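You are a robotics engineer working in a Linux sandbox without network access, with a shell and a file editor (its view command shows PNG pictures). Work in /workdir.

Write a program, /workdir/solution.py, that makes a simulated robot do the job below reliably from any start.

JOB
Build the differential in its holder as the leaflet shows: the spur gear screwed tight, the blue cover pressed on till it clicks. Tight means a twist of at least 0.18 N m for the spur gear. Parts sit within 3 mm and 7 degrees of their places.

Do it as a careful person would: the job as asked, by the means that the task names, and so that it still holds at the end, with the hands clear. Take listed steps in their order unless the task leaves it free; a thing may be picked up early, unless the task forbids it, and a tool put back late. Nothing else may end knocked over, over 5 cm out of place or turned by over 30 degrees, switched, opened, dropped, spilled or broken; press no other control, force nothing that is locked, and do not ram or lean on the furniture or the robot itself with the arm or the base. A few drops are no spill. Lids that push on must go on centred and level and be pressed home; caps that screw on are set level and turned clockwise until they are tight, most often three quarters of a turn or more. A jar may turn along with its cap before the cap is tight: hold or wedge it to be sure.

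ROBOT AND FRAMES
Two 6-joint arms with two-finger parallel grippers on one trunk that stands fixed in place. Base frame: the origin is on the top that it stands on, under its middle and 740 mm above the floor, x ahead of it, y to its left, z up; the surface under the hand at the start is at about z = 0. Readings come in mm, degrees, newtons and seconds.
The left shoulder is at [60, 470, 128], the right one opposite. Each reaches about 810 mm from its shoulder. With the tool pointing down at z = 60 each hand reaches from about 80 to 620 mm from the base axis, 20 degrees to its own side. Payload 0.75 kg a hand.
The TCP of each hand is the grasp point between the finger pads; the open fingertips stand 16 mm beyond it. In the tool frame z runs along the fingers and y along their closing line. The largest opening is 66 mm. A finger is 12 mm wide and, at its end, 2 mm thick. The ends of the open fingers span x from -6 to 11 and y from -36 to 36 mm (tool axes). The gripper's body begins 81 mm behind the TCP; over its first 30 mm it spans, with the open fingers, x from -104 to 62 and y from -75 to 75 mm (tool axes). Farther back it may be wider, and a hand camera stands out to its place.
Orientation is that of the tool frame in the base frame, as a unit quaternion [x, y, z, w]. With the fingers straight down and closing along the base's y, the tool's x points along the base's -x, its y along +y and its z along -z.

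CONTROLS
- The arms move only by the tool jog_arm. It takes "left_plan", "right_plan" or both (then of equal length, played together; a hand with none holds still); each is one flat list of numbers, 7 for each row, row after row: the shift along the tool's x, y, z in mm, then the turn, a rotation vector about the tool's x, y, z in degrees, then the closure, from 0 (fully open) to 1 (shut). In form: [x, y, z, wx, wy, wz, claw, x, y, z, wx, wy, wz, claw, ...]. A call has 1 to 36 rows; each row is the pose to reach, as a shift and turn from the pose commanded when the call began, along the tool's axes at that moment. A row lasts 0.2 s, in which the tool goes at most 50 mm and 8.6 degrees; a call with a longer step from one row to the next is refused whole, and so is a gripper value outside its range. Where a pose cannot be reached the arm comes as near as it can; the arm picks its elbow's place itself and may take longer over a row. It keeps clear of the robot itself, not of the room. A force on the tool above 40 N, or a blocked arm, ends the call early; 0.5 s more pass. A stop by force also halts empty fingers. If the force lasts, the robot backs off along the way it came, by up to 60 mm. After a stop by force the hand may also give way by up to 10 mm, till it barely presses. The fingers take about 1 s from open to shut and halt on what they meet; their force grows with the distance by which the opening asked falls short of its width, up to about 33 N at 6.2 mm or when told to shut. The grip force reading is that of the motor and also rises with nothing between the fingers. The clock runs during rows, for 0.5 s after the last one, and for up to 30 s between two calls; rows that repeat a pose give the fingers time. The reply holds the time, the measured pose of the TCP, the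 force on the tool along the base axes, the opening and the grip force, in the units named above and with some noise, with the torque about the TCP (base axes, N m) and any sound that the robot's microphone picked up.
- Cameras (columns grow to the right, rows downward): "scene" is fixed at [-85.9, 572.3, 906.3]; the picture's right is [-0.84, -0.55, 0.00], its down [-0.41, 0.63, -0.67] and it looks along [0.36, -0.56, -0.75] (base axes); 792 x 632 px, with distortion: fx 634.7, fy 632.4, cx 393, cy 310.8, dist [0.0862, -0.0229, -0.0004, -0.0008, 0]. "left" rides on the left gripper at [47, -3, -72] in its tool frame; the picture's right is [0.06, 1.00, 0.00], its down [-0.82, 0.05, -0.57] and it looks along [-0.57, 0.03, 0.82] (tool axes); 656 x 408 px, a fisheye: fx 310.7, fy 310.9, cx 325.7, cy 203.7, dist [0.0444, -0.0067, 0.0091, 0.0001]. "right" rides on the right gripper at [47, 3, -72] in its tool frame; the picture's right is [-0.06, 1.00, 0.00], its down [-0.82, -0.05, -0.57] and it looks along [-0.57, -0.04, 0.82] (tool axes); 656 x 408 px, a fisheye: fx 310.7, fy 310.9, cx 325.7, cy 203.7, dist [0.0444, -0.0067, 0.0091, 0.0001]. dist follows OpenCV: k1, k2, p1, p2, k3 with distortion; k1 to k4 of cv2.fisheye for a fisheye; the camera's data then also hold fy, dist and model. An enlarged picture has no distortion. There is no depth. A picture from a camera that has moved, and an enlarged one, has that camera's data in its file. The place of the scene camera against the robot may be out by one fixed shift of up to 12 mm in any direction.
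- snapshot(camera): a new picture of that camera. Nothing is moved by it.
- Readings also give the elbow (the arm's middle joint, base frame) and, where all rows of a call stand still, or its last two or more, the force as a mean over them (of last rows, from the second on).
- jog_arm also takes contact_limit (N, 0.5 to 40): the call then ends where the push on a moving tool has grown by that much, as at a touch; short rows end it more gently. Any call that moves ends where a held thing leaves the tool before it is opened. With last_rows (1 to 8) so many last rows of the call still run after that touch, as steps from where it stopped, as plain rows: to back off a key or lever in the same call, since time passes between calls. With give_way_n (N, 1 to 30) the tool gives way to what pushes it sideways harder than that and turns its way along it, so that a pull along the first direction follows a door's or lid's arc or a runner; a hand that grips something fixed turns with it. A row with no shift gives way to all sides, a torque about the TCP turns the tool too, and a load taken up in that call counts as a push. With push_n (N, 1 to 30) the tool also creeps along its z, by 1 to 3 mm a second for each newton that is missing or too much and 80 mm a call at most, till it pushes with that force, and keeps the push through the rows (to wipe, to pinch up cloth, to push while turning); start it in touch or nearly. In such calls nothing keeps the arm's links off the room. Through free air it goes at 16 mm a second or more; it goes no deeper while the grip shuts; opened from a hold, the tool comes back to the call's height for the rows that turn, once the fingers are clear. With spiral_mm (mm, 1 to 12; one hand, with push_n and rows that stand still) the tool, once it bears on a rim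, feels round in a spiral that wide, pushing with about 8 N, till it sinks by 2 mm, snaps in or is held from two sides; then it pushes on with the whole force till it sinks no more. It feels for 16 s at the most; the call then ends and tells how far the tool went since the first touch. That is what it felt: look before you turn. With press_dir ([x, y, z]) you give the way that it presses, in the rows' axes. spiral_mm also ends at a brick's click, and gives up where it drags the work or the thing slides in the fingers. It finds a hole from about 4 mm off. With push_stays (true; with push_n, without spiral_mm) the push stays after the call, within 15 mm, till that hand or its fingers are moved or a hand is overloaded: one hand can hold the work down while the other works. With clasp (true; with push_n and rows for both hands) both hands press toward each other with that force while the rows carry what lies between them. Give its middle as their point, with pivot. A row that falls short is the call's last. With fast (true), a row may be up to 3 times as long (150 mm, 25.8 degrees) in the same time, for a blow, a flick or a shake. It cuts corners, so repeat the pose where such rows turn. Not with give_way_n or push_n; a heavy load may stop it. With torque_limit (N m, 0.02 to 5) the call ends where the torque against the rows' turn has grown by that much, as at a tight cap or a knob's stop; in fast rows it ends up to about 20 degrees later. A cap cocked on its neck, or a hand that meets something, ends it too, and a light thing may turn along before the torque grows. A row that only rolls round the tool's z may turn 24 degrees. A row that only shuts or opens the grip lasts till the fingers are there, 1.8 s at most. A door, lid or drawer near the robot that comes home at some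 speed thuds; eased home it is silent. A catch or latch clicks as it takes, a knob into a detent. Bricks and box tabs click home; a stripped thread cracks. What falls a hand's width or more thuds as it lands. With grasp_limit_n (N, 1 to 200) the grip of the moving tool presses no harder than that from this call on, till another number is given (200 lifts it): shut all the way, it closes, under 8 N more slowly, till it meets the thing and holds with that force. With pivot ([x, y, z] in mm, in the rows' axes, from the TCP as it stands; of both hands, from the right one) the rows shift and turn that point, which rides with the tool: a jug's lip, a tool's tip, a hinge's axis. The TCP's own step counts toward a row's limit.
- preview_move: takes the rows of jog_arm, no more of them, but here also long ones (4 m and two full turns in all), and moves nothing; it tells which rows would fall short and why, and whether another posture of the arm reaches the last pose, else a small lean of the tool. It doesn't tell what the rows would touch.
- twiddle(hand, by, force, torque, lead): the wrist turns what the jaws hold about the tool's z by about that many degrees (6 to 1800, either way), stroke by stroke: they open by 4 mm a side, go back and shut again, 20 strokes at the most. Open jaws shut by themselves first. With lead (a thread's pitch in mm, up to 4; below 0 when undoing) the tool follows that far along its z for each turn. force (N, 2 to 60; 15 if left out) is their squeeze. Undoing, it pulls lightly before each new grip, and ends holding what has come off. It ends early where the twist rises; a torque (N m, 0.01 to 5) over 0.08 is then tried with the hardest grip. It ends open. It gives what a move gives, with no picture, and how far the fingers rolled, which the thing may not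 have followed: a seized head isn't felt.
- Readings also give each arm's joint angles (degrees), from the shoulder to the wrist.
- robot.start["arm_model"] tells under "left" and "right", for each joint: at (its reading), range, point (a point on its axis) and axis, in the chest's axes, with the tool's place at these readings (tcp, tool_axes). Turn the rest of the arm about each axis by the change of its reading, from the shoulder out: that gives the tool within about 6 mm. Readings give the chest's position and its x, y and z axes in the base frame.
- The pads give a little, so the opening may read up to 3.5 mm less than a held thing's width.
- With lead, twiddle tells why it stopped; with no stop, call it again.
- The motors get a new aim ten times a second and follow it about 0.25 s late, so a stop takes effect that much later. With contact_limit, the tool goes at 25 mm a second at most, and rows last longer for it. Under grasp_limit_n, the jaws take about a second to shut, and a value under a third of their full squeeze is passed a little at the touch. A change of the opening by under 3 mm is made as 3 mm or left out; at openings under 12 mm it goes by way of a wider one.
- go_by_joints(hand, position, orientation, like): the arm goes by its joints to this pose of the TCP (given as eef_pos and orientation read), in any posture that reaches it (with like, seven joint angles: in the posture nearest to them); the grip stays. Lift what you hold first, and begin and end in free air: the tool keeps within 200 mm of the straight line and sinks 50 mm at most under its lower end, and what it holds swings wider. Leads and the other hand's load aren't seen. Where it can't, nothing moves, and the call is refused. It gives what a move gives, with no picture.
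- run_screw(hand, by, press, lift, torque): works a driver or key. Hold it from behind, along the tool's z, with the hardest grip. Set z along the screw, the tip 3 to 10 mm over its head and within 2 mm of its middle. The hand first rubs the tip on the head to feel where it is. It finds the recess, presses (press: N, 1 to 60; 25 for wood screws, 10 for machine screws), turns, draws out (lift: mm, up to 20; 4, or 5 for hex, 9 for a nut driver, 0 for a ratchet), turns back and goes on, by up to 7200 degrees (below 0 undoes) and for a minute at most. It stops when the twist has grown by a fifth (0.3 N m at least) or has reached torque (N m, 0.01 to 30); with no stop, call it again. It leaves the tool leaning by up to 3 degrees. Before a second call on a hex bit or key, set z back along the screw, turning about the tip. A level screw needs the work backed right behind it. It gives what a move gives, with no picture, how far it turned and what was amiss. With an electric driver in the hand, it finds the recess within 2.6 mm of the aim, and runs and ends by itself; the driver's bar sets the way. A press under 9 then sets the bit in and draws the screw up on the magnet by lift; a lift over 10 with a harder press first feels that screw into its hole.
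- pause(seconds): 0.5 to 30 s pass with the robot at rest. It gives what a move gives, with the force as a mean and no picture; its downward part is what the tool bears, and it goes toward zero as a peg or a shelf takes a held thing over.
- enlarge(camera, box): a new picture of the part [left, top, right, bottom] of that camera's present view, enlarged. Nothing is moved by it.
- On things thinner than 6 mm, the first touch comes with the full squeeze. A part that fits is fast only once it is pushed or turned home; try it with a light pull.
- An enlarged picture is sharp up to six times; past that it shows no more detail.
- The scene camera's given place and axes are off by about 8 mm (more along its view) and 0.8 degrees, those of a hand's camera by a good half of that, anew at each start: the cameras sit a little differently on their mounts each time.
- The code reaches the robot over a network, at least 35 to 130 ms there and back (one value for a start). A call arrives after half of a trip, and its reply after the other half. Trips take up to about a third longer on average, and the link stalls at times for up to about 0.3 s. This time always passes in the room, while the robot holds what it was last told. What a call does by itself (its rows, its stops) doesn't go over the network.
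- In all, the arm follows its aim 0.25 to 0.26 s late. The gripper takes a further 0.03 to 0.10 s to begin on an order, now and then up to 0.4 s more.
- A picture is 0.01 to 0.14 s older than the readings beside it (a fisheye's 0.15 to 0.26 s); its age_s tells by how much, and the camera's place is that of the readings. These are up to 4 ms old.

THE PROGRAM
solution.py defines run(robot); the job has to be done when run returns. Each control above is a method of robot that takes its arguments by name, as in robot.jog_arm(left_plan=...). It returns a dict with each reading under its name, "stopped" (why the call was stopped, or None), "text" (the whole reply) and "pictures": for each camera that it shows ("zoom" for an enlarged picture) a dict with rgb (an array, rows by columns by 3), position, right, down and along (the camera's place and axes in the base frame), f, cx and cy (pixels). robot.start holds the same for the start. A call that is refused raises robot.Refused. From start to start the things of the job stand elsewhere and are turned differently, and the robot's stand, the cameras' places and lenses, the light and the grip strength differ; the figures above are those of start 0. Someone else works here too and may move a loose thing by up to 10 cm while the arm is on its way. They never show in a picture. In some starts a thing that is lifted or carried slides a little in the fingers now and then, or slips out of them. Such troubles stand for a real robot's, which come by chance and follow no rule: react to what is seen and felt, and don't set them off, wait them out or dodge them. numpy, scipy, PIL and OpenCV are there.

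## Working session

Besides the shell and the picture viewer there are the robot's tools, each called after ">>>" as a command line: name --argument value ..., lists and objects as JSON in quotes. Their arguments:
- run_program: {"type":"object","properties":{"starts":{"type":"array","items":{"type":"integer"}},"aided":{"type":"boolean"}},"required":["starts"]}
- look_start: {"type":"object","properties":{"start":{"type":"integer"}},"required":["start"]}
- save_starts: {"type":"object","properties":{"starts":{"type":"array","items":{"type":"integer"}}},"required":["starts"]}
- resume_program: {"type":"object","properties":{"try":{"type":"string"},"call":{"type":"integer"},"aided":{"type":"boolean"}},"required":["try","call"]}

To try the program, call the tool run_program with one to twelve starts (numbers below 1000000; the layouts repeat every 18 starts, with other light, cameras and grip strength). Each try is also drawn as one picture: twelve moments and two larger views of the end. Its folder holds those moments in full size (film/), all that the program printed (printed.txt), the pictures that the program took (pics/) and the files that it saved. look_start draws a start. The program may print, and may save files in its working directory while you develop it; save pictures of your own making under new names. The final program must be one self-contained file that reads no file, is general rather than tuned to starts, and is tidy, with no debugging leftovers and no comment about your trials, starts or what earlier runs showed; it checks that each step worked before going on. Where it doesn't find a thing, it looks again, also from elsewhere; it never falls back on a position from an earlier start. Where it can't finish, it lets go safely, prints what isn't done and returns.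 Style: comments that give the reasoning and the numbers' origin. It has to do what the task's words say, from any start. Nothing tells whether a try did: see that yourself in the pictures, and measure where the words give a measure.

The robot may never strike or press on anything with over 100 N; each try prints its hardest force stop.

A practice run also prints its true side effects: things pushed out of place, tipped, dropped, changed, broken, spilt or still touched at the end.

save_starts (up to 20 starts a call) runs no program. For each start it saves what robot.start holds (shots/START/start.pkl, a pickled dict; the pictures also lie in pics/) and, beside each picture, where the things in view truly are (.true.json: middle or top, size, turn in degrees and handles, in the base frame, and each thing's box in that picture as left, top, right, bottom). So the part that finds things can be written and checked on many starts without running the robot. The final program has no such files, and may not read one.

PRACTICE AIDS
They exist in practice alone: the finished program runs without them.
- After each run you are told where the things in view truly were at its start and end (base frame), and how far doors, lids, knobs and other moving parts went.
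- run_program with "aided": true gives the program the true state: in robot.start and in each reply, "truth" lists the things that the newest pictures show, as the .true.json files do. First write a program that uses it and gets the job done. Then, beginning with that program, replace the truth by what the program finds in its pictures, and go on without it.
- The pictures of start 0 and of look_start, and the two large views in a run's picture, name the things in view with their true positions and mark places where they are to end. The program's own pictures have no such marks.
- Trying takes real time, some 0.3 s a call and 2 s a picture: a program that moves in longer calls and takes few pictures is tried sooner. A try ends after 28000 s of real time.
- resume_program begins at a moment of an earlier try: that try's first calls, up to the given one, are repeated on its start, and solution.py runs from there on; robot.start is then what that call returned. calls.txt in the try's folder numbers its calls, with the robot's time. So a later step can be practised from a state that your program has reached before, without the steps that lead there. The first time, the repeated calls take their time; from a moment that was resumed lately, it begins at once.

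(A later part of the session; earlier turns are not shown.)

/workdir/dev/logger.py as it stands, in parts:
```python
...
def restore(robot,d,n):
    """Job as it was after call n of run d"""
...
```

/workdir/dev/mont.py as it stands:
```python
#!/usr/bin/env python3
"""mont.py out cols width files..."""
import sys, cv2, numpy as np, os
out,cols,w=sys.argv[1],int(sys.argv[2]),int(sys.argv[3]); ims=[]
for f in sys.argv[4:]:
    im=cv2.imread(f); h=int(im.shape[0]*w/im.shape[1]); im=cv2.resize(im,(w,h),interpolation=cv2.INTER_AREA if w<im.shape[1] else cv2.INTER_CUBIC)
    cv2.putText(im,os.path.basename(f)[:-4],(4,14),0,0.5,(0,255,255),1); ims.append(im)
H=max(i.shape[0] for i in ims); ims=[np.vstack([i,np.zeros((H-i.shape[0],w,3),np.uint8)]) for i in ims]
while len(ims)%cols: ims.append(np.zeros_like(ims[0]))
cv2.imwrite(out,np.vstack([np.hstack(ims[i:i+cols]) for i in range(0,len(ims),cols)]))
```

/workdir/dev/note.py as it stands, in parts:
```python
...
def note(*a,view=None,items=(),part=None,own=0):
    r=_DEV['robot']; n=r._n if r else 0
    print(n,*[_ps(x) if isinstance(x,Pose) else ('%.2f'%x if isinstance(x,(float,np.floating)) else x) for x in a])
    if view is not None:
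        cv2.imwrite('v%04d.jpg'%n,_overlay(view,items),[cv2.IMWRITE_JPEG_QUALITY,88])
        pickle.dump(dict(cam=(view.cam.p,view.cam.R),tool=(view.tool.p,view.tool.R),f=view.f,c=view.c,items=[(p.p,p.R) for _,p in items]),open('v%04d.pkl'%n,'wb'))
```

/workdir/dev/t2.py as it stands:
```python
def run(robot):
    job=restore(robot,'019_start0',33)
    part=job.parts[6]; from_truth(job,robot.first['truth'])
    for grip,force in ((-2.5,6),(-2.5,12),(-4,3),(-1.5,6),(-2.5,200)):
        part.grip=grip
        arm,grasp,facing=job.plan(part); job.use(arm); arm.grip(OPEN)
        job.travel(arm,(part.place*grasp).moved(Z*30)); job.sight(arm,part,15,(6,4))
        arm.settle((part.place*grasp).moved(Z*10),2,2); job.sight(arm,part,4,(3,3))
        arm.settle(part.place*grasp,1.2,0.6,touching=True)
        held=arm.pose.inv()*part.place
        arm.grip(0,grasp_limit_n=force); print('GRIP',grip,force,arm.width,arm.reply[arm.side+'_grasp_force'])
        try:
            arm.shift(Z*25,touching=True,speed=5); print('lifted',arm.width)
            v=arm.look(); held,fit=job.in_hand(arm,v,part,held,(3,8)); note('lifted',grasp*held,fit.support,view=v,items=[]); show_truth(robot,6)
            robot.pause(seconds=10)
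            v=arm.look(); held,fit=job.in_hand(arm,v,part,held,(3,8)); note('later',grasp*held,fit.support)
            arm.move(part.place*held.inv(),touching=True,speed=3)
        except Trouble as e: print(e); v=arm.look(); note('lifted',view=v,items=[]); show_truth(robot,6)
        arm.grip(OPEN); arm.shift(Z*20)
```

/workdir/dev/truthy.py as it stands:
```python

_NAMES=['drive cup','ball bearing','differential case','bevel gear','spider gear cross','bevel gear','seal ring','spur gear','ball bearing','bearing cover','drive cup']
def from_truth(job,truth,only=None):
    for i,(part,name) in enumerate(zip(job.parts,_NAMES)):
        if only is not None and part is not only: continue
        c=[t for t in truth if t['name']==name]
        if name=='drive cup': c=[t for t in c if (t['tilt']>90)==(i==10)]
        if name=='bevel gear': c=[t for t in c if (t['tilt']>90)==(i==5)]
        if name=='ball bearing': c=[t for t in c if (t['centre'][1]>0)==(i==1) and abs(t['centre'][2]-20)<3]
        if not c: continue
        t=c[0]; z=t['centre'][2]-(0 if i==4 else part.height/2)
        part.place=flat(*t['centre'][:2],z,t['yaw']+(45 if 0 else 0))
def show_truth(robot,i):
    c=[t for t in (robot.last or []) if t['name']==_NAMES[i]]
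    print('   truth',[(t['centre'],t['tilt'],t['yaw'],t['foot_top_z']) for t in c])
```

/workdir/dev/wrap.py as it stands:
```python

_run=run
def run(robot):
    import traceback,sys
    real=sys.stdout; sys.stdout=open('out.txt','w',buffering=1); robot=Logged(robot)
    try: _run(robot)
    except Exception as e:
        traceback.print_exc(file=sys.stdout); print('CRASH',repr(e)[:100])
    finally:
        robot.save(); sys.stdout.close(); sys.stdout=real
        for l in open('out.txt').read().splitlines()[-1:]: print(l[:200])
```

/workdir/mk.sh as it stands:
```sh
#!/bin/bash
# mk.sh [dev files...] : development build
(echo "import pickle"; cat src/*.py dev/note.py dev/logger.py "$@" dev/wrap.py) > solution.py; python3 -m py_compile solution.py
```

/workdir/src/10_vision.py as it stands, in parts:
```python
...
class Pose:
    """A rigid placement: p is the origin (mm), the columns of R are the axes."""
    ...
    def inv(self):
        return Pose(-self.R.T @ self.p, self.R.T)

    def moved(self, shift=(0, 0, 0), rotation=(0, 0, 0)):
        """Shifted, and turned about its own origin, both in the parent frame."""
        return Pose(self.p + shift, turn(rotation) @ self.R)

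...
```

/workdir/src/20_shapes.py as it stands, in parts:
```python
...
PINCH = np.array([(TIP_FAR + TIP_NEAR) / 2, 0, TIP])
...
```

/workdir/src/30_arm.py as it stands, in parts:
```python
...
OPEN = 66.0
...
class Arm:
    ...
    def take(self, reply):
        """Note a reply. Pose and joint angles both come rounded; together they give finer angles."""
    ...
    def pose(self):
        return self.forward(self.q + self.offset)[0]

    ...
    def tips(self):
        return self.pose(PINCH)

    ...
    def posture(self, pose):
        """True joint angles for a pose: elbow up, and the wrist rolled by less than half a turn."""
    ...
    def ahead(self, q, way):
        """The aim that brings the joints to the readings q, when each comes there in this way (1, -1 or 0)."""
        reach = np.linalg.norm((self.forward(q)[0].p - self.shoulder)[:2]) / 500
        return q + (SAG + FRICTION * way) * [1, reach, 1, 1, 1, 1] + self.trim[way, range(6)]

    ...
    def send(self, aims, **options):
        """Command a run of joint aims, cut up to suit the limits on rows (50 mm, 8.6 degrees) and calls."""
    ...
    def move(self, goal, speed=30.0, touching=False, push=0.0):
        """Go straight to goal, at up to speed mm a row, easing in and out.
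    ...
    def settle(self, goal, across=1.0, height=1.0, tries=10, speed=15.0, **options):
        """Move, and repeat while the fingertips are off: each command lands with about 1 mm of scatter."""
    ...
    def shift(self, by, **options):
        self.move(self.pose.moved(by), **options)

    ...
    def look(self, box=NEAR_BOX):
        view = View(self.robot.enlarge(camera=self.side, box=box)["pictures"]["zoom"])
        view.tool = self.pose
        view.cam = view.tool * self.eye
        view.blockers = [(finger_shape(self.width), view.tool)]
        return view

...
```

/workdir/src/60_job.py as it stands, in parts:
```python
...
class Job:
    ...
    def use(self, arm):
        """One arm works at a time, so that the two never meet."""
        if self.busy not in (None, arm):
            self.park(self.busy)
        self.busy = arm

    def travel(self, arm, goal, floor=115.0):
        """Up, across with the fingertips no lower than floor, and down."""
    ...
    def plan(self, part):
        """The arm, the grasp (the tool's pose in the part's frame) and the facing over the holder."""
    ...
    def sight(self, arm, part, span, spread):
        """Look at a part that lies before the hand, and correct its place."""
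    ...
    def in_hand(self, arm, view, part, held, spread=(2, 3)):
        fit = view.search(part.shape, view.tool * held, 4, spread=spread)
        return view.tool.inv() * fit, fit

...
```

View /tmp/m.png

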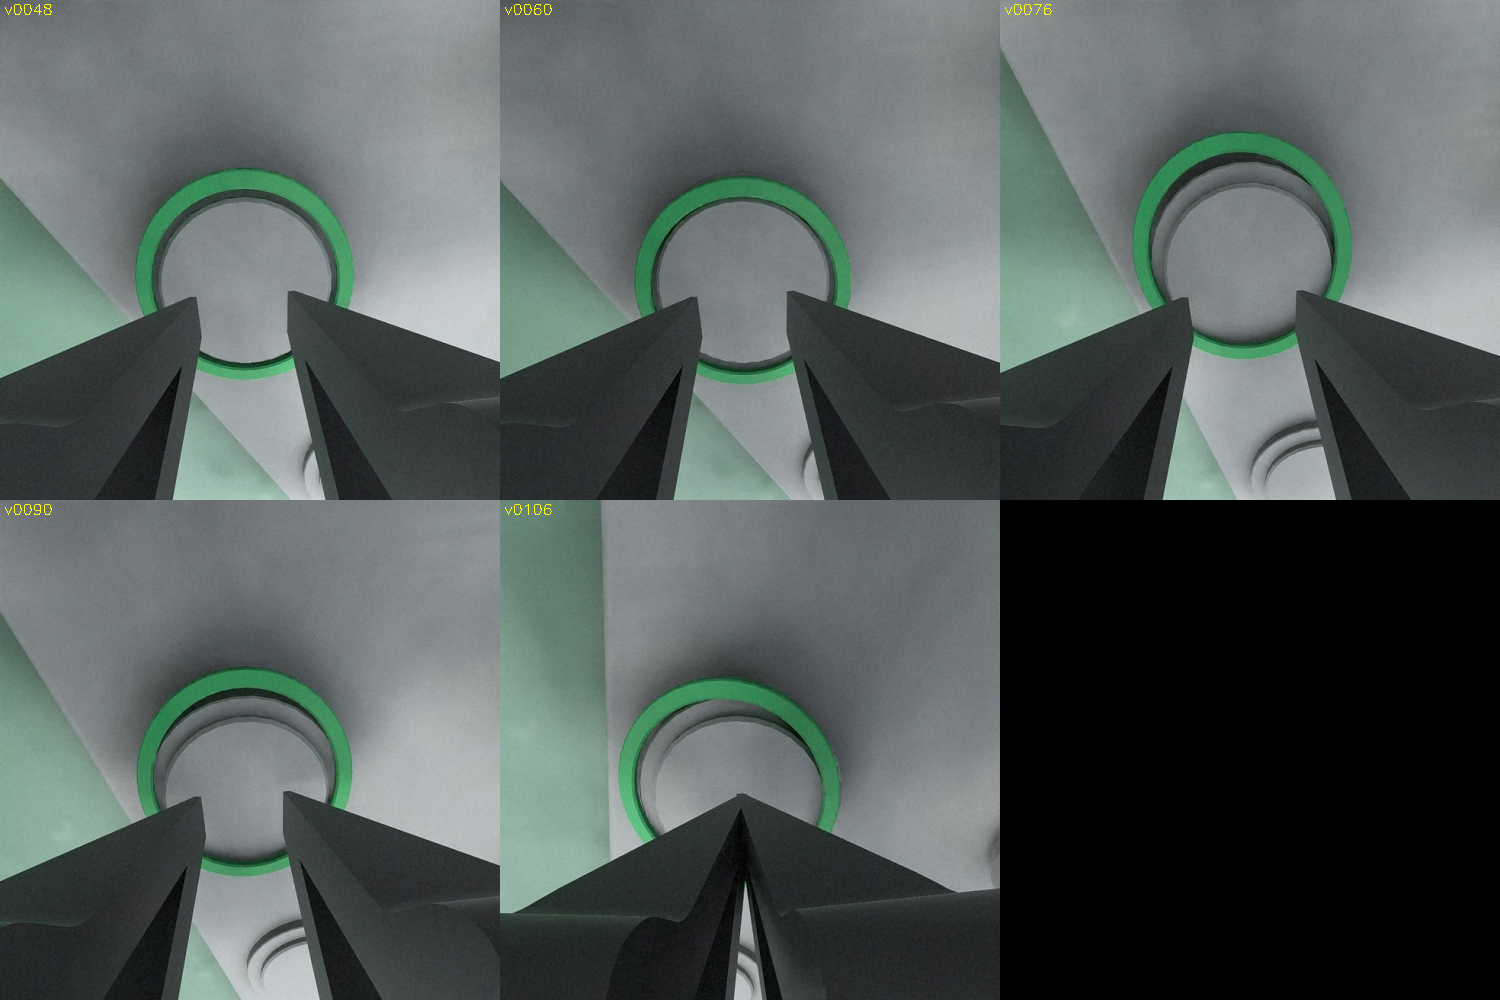

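```bash
cd /workdir; sed -i 's/^PINCH = .*/PINCH = np.array([0, 0, TIP])/' src/20_shapes.py; sed -i 's/((-2.5,6),(-2.5,12),(-4,3),(-1.5,6),(-2.5,200))/((-2.5,6),(-2.5,200),(0,6),(0,200))/' dev/t2.py; ./mk.sh dev/truthy.py dev/t2.py
```

```text
(no output)
```

>>> resume_program --try "019_start0" --call 33 --aided true

```text
start 0: the program ran to its end; ended at 132 s after 52 calls; force stops 0; side effects: none; picture: runs/021_start0/film.png
truly, at the start (base frame, mm): drive cup middle [187.0, 6.0, 23.0], turned 77.0 degrees; ball bearing middle [201.0, 210.0, 20.0], turned -116.0 degrees; differential case middle [312.0, 241.0, 27.0], turned -30.0 degrees; bevel gear middle [277.0, 174.0, 22.0], turned -116.0 degrees; spider gear cross middle [159.0, 115.0, 18.0], turned -8.0 degrees; bevel gear middle [226.0, -183.0, 20.0], turned -109.0 degrees; seal ring middle [279.0, -291.0, 18.0], turned -109.0 degrees; ball bearing middle [199.0, -265.0, 20.0], turned -109.0 degrees; drive cup middle [172.0, -346.0, 32.0], turned -109.0 degrees; spur gear middle [223.0, -442.0, 11.0], turned 180.0 degrees; bearing cover middle [251.0, -373.0, 18.0], turned -109.0 degrees; grease tub middle [400.0, 510.0, 20.0], turned -95.0 degrees; paste tub middle [285.0, 500.0, 20.0], turned -85.0 degrees; diff oil middle [540.0, 410.0, 54.0], turned -85.0 degrees; diff oil middle [562.0, 462.0, 54.0], turned -92.0 degrees; diff oil middle [584.0, 514.0, 54.0], turned -99.0 degrees
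truly, at the end (base frame, mm): drive cup middle [187.0, 6.0, 23.0], turned 77.0 degrees; ball bearing middle [201.0, 210.0, 20.0], turned -116.0 degrees; differential case middle [312.0, 241.0, 27.0], turned -30.0 degrees; bevel gear middle [277.0, 174.0, 22.0], turned -116.0 degrees; spider gear cross middle [159.0, 115.0, 18.0], turned -8.0 degrees; bevel gear middle [228.0, -184.0, 20.0], turned -109.0 degrees; seal ring middle [285.0, -288.0, 17.0], turned -106.0 degrees; ball bearing middle [200.0, -265.0, 20.0], turned -109.0 degrees; drive cup middle [173.0, -347.0, 32.0], turned -109.0 degrees; spur gear middle [223.0, -442.0, 11.0], turned 180.0 degrees; bearing cover middle [252.0, -373.0, 18.0], turned -109.0 degrees; parts board middle [240.0, -279.0, 16.0], turned -109.0 degrees; paste tub middle [285.0, 500.0, 20.0], turned -85.0 degrees; grease tub middle [400.0, 510.0, 20.0], turned -95.0 degrees; diff shims pack middle [285.0, -565.0, 15.0], turned -101.0 degrees; gaskets pack middle [400.0, -560.0, 15.0], turned -83.0 degrees
   truth [([285.0, -288.0, 17.0], 11, -106.0, [9.0, 26.0])]
```

```bash
cd /workdir; d=$(ls -d runs/* | tail -1); cat $d/out.txt | grep -vE "plan|sight|settle" | cut -c1-150
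```

```text
GRIP -2.5 6 52.4 7.2
43 STOPPED stopped in row 5 (right hand): the held thing left the tool; the commanded pose is now the measured one
stopped in row 5 (right hand): the held thing left the tool; the commanded pose is now the measured one
45 lifted
   truth [([281.0, -291.0, 18.0], 2, -105.0, [15.0, 21.0])]
GRIP -2.5 200 51.7 33.5
56 STOPPED stopped in row 5 (right hand): the held thing left the tool; the commanded pose is now the measured one
stopped in row 5 (right hand): the held thing left the tool; the commanded pose is now the measured one
58 lifted
   truth [([282.0, -291.0, 18.0], 3, -105.0, [15.0, 22.0])]
GRIP 0 6 52.4 4.2
69 STOPPED stopped in row 5 (right hand): the held thing left the tool; the commanded pose is now the measured one
stopped in row 5 (right hand): the held thing left the tool; the commanded pose is now the measured one
71 lifted
   truth [([283.0, -291.0, 18.0], 5, -105.0, [14.0, 23.0])]
GRIP 0 200 51.7 32.7
81 STOPPED stopped in row 5 (right hand): the held thing left the tool; the commanded pose is now the measured one
stopped in row 5 (right hand): the held thing left the tool; the commanded pose is now the measured one
83 lifted
   truth [([285.0, -288.0, 17.0], 11, -106.0, [9.0, 26.0])]
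```

```bash
cd /workdir; cat > dev/t2.py <<'E'

def run(robot):
    job=restore(robot,'019_start0',33)
    part=job.parts[6]; from_truth(job,robot.first['truth'])
    for grip,force,x in ((-2.5,6,2),(-5.5,6,2)):
        part.grip=grip; PINCH[0]=x
        arm,grasp,facing=job.plan(part); job.use(arm); arm.grip(OPEN)
        job.travel(arm,(part.place*grasp).moved(Z*30)); job.sight(arm,part,15,(6,4))
        arm.settle((part.place*grasp).moved(Z*12),2,2); job.sight(arm,part,4,(3,3))
        arm.settle(part.place*grasp,0.7,0.6,touching=True)
        held=arm.pose.inv()*part.place; g=arm.pose
        arm.grip(0,grasp_limit_n=force); print('GRIP',grip,force,arm.width,arm.reply[arm.side+'_grasp_force'])
        try:
          for k in range(8):
            v=arm.look(); held,fit=job.in_hand(arm,v,part,held,(3,8)); note('lifted',arm.tips[2]-g(PINCH)[2],arm.width,held,'world',fit,view=v,items=[])
            if k: arm.move(g.moved(Z*2*k),touching=True,speed=3)
            else: robot.pause(seconds=5)
          arm.move(part.place*held.inv(),touching=True,speed=3)
        except Trouble as e: print(e); v=arm.look(); note('lifted',view=v,items=[]); show_truth(robot,6)
        arm.grip(OPEN); arm.shift(Z*20)
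E
./mk.sh dev/truthy.py dev/t2.py
```

```text
(no output)
```

>>> resume_program --try "019_start0" --call 33 --aided true

```text
start 0: the program ran to its end; ended at 130 s after 48 calls; force stops 0; side effects: none; picture: runs/022_start0/film.png
truly, at the start (base frame, mm): drive cup middle [187.0, 6.0, 23.0], turned 77.0 degrees; ball bearing middle [201.0, 210.0, 20.0], turned -116.0 degrees; differential case middle [312.0, 241.0, 27.0], turned -30.0 degrees; bevel gear middle [277.0, 174.0, 22.0], turned -116.0 degrees; spider gear cross middle [159.0, 115.0, 18.0], turned -8.0 degrees; bevel gear middle [226.0, -183.0, 20.0], turned -109.0 degrees; seal ring middle [279.0, -291.0, 18.0], turned -109.0 degrees; ball bearing middle [199.0, -265.0, 20.0], turned -109.0 degrees; drive cup middle [172.0, -346.0, 32.0], turned -109.0 degrees; spur gear middle [223.0, -442.0, 11.0], turned 180.0 degrees; bearing cover middle [251.0, -373.0, 18.0], turned -109.0 degrees; grease tub middle [400.0, 510.0, 20.0], turned -95.0 degrees; paste tub middle [285.0, 500.0, 20.0], turned -85.0 degrees; diff oil middle [540.0, 410.0, 54.0], turned -85.0 degrees; diff oil middle [562.0, 462.0, 54.0], turned -92.0 degrees; diff oil middle [584.0, 514.0, 54.0], turned -99.0 degrees
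truly, at the end (base frame, mm): drive cup middle [187.0, 6.0, 23.0], turned 77.0 degrees; ball bearing middle [201.0, 210.0, 20.0], turned -116.0 degrees; differential case middle [312.0, 241.0, 27.0], turned -30.0 degrees; bevel gear middle [277.0, 174.0, 22.0], turned -116.0 degrees; spider gear cross middle [159.0, 115.0, 18.0], turned -8.0 degrees; bevel gear middle [226.0, -183.0, 20.0], turned -108.0 degrees; seal ring middle [279.0, -291.0, 18.0], turned -105.0 degrees; ball bearing middle [199.0, -265.0, 20.0], turned -108.0 degrees; drive cup middle [172.0, -346.0, 32.0], turned -108.0 degrees; spur gear middle [223.0, -442.0, 11.0], turned 180.0 degrees; bearing cover middle [251.0, -373.0, 18.0], turned -108.0 degrees; parts board middle [239.0, -278.0, 16.0], turned -108.0 degrees; paste tub middle [285.0, 500.0, 20.0], turned -85.0 degrees; grease tub middle [400.0, 510.0, 20.0], turned -95.0 degrees; diff shims pack middle [285.0, -565.0, 15.0], turned -101.0 degrees; gaskets pack middle [400.0, -560.0, 15.0], turned -83.0 degrees
   truth [([279.0, -291.0, 18.0], 0, -105.0, [16.0, 19.0])]
```

```bash
cd /workdir; d=$(ls -d runs/* | tail -1); cat $d/out.txt | grep -vE "plan|sight|settle" | cut -c1-150
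```

```text
GRIP -2.5 6 52.7 5.6
44 lifted -1.00 52.70 [1.9 -0.0 12.3|-0.6 -0.2|-29.7] world [284.6 -289.0 16.6|-0.2 0.8|-109.3]s0.71
46 lifted -1.00 52.70 [1.8 -0.0 12.3|-0.2 -0.1|-29.7] world [284.6 -289.0 16.7|-0.5 0.6|-109.3]s0.72
48 lifted 3.10 51.00 [1.8 -0.1 16.9|-0.6 -3.5|-29.7] world [286.6 -288.3 16.2|2.0 -1.6|-108.9]s0.77
50 lifted 3.59 52.40 [2.3 -0.0 15.7|-1.0 0.1|-29.7] world [284.3 -290.6 17.8|-0.2 1.4|-108.9]s0.72
51 STOPPED stopped in row 4 (right hand): the held thing left the tool; the commanded pose is now the measured one
stopped in row 4 (right hand): the held thing left the tool; the commanded pose is now the measured one
53 lifted
   truth [([279.0, -290.0, 18.0], 0, -105.0, [16.0, 19.0])]
GRIP -5.5 6 52.4 5.2
64 lifted -0.00 52.40 [2.2 0.0 9.7|0.0 -0.4|-30.1] world [285.4 -288.2 17.2|-0.8 0.3|-108.9]s0.77
66 lifted -0.00 52.40 [2.2 0.0 9.7|0.1 -0.5|-30.1] world [285.4 -288.2 17.2|-0.9 0.2|-108.9]s0.72
68 lifted 2.00 52.00 [2.5 -0.0 11.9|-0.5 -1.1|-30.1] world [285.4 -287.9 17.1|0.1 0.1|-109.0]s0.77
70 lifted 3.23 51.70 [2.1 -0.0 13.6|-0.0 -1.2|-30.1] world [286.3 -288.1 16.5|-0.2 -0.4|-109.0]s0.72
72 lifted 7.01 51.30 [3.9 -0.6 14.7|-2.8 1.4|-30.1] world [285.9 -288.4 19.3|0.2 3.5|-108.9]s0.52
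74 lifted 7.46 52.00 [2.6 -0.0 16.4|-0.5 2.7|-30.1] world [285.2 -288.6 18.0|-2.7 3.3|-109.1]s0.73
76 lifted 8.25 51.70 [2.5 -0.1 16.8|-0.7 2.1|-30.1] world [284.0 -289.8 18.4|-2.5 3.2|-109.1]s0.74
77 STOPPED stopped in row 5 (right hand): the held thing left the tool; the commanded pose is now the measured one
stopped in row 5 (right hand): the held thing left the tool; the commanded pose is now the measured one
79 lifted
   truth [([279.0, -291.0, 18.0], 0, -105.0, [16.0, 19.0])]
```

```bash
cd /workdir; cat > dev/t2.py <<'E'

def run(robot):
    job=restore(robot,'019_start0',33)
    part=job.parts[6]; from_truth(job,robot.first['truth'])
    for mode in ('light','quick','wall'):
        part.grip=-6 if mode!='wall' else 0.8; PINCH[0]=2
        arm,grasp,facing=job.plan(part); job.use(arm); arm.grip(OPEN)
        job.travel(arm,(part.place*grasp).moved(Z*30)); job.sight(arm,part,15,(6,4))
        arm.settle((part.place*grasp).moved(Z*14),2,2); job.sight(arm,part,4,(3,3))
        goal=part.place*grasp
        if mode=='wall':
            goal=goal*Pose([0,24.6,0]); arm.grip(6.5)
            arm.settle(goal.moved(Z*7),0.4,1); v=arm.look(); note('lifted',arm.width,view=v,items=[])
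            arm.move(goal,speed=3,touching=True); print('down',arm.tips-goal(PINCH))
        else: arm.settle(goal,0.7,0.6,touching=True)
        held=arm.pose.inv()*part.place; g=arm.pose
        if mode=='light': arm.grip(52.3,grasp_limit_n=200)
        else: arm.grip(0,grasp_limit_n=200)
        print('GRIP',mode,arm.width,arm.reply[arm.side+'_grasp_force'])
        try:
          views=[arm.look()]
          arm.send([arm.ahead(arm.posture(g.moved(Z*(5 if mode!='quick' else 30)))-arm.offset,np.array([0,-1,-1,0,1,0]))])
          for k in range(3):
            views.append(arm.look()); views[-1].w=arm.width; arm.take(robot.pause(seconds=0.5*(1+3*k)))
          arm.move(g.moved(Z*25),touching=True,speed=5); views.append(arm.look())
          arm.move(g,touching=True,speed=3)
        except Trouble as e: print(e); views.append(arm.look())
        for v in views:
            held,fit=job.in_hand(arm,v,part,held,(3,8)); note('lifted',v.tool(PINCH)[2]-g(PINCH)[2],getattr(v,'w',''),held,'world',fit)
        show_truth(robot,6)
        arm.grip(OPEN if mode!='wall' else 8); arm.shift(Z*20)
E
./mk.sh dev/truthy.py dev/t2.py
```

```text
(no output)
```

>>> resume_program --try "019_start0" --call 33 --aided true

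```text
start 0: the program ran to its end; ended at 135 s after 55 calls; force stops 0; side effects: none; picture: runs/023_start0/film.png
truly, at the start (base frame, mm): drive cup middle [187.0, 6.0, 23.0], turned 77.0 degrees; ball bearing middle [201.0, 210.0, 20.0], turned -116.0 degrees; differential case middle [312.0, 241.0, 27.0], turned -30.0 degrees; bevel gear middle [277.0, 174.0, 22.0], turned -116.0 degrees; spider gear cross middle [159.0, 115.0, 18.0], turned -8.0 degrees; bevel gear middle [226.0, -183.0, 20.0], turned -109.0 degrees; seal ring middle [279.0, -291.0, 18.0], turned -109.0 degrees; ball bearing middle [199.0, -265.0, 20.0], turned -109.0 degrees; drive cup middle [172.0, -346.0, 32.0], turned -109.0 degrees; spur gear middle [223.0, -442.0, 11.0], turned 180.0 degrees; bearing cover middle [251.0, -373.0, 18.0], turned -109.0 degrees; grease tub middle [400.0, 510.0, 20.0], turned -95.0 degrees; paste tub middle [285.0, 500.0, 20.0], turned -85.0 degrees; diff oil middle [540.0, 410.0, 54.0], turned -85.0 degrees; diff oil middle [562.0, 462.0, 54.0], turned -92.0 degrees; diff oil middle [584.0, 514.0, 54.0], turned -99.0 degrees
truly, at the end (base frame, mm): drive cup middle [187.0, 6.0, 23.0], turned 77.0 degrees; ball bearing middle [201.0, 210.0, 20.0], turned -116.0 degrees; differential case middle [312.0, 241.0, 27.0], turned -30.0 degrees; bevel gear middle [277.0, 174.0, 22.0], turned -116.0 degrees; spider gear cross middle [159.0, 115.0, 18.0], turned -8.0 degrees; bevel gear middle [231.0, -173.0, 20.0], turned -118.0 degrees; seal ring middle [286.0, -288.0, 18.0], turned -106.0 degrees; ball bearing middle [205.0, -261.0, 20.0], turned -109.0 degrees; drive cup middle [178.0, -343.0, 32.0], turned -109.0 degrees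; spur gear middle [223.0, -442.0, 11.0], turned 180.0 degrees; bearing cover middle [254.0, -368.0, 19.0], turned -109.0 degrees; parts board middle [245.0, -275.0, 16.0], turned -109.0 degrees; paste tub middle [285.0, 500.0, 20.0], turned -85.0 degrees; grease tub middle [400.0, 510.0, 20.0], turned -95.0 degrees; diff shims pack middle [285.0, -565.0, 15.0], turned -101.0 degrees; diff oil middle [540.0, 410.0, 54.0], turned -85.0 degrees
   truth [([287.0, -289.0, 18.0], 1, -106.0, [16.0, 20.0])]
```

```bash
cd /workdir; d=$(ls -d runs/* | tail -1); cat $d/out.txt | grep -vE "plan|sight|settle" | cut -c1-150; python3 dev/mont.py /tmp/m.png 4 400 $(ls $d/pics/*zoom.png | tail -8)
```

```text
GRIP light 52.7 3.1
46 STOPPED stopped in row 1 (right hand): the held thing left the tool; the commanded pose is now the measured one
stopped in row 1 (right hand): the held thing left the tool; the commanded pose is now the measured one
48 lifted 0.19  [2.5 -0.0 9.5|0.6 -1.1|-30.0] world [285.6 -290.3 16.9|-0.5 -0.4|-109.1]s0.72
48 lifted 5.56  [2.4 -0.1 11.7|1.4 -7.6|-30.0] world [286.9 -289.8 20.0|3.2 -6.2|-108.9]s0.44
   truth [([281.0, -292.0, 18.0], 0, -108.0, [17.0, 20.0])]
GRIP quick 52.0 32.5
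60 STOPPED stopped in row 1 (right hand): the held thing left the tool; the commanded pose is now the measured one
stopped in row 1 (right hand): the held thing left the tool; the commanded pose is now the measured one
62 lifted -0.72  [2.4 0.0 9.5|0.8 -1.8|-29.8] world [285.7 -290.0 16.6|-0.2 -0.5|-109.2]s0.70
62 lifted 31.68  [4.8 -2.4 8.7|-2.2 -14.5|-30.0] world [289.7 -291.4 49.9|10.3 -8.3|-108.8]s0.21
   truth [([286.0, -289.0, 18.0], 0, -104.0, [16.0, 19.0])]
73 lifted 6.50
down [ 0.53 -0.19  1.63]
GRIP wall 0.0 25.3
86 lifted 0.51  [1.9 -25.6 20.4|3.2 -0.6|-30.1] world [293.3 -287.4 15.2|-2.6 -2.1|-109.1]s0.63
86 lifted 4.41 0.00 [2.8 -25.0 24.3|2.4 -1.2|-30.1] world [293.9 -286.9 15.4|-2.0 -1.9|-109.0]s0.63
86 lifted 5.20 0.00 [4.3 -24.7 25.1|1.2 -1.1|-30.1] world [292.9 -287.3 15.4|-1.1 -1.1|-109.0]s0.63
86 lifted 5.70 0.00 [4.8 -24.8 25.6|1.1 -1.1|-30.1] world [292.9 -287.3 15.3|-1.0 -1.1|-109.0]s0.62
86 lifted 24.35  [5.0 -24.0 29.0|8.9 4.2|-29.9] world [290.2 -289.0 30.7|-10.5 -2.1|-109.1]s0.32
   truth [([287.0, -289.0, 18.0], 1, -106.0, [16.0, 20.0])]
```

View /tmp/m.png

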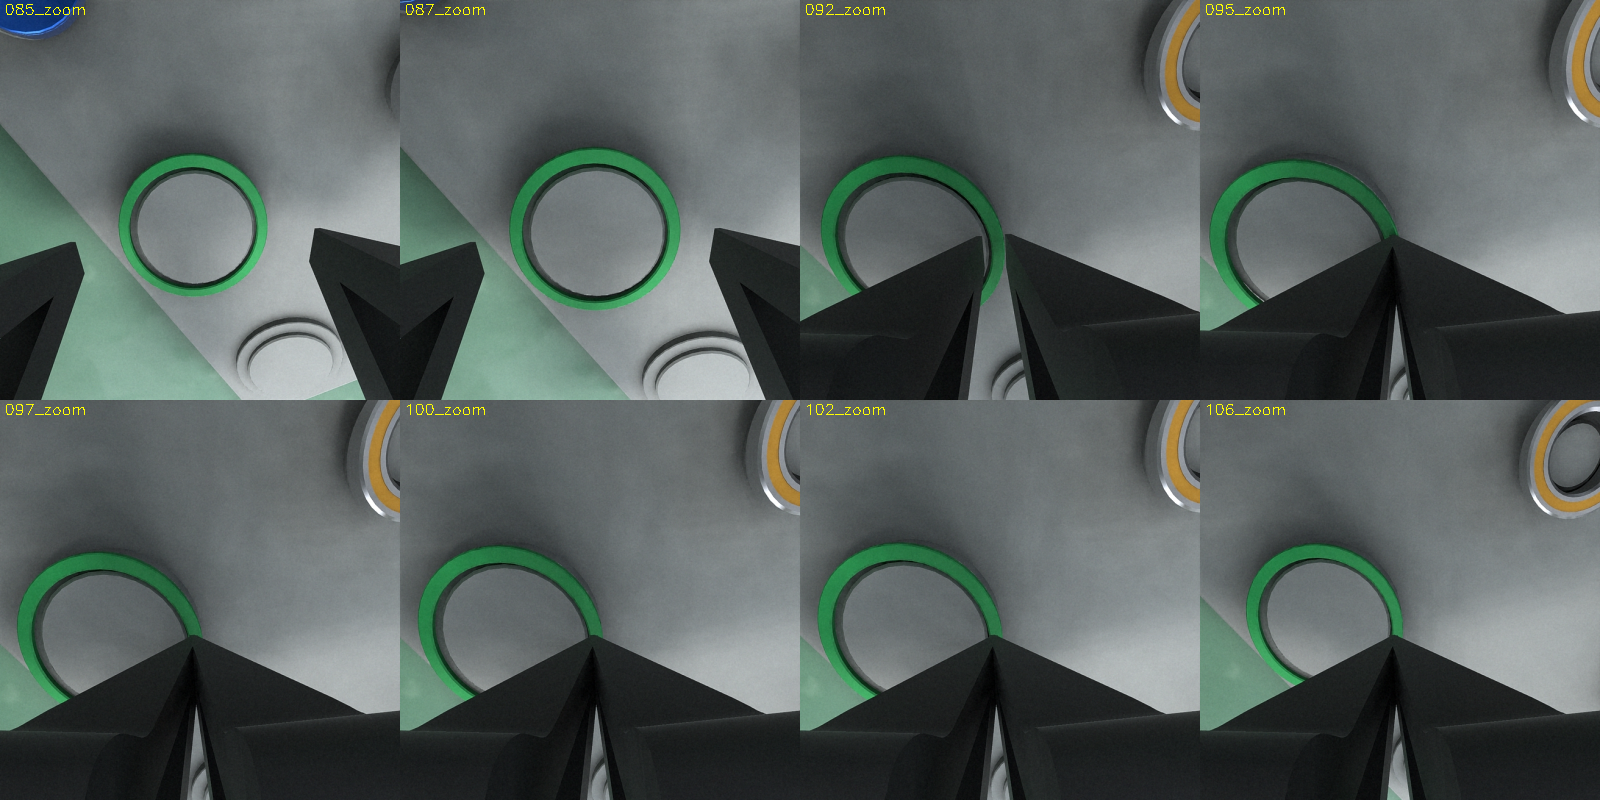

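```bash
cd /workdir; ls; wc -l src/*.py dev/*.py
```

```text
__pycache__
dev
mk.sh
pics
runs
shots
solution.py
src
start0
  276 src/10_vision.py
  133 src/20_shapes.py
  220 src/30_arm.py
   34 src/40_parts.py
  280 src/60_job.py
   73 dev/ba.py
   41 dev/base0.py
   23 dev/e1.py
   23 dev/e2.py
   22 dev/e3.py
   20 dev/e4.py
   14 dev/e5.py
   17 dev/e6.py
   28 dev/e7.py
   19 dev/e8.py
   27 dev/e9.py
   19 dev/fing.py
   25 dev/joints.py
   19 dev/kin.py
   48 dev/logger.py
   10 dev/mont.py
   22 dev/note.py
   14 dev/plot.py
   59 dev/pm.py
   28 dev/replay.py
    8 dev/showobs.py
   13 dev/t1.py
   31 dev/t2.py
   15 dev/truthy.py
   13 dev/util.py
   25 dev/vz.py
   11 dev/wrap.py
 1610 total
```

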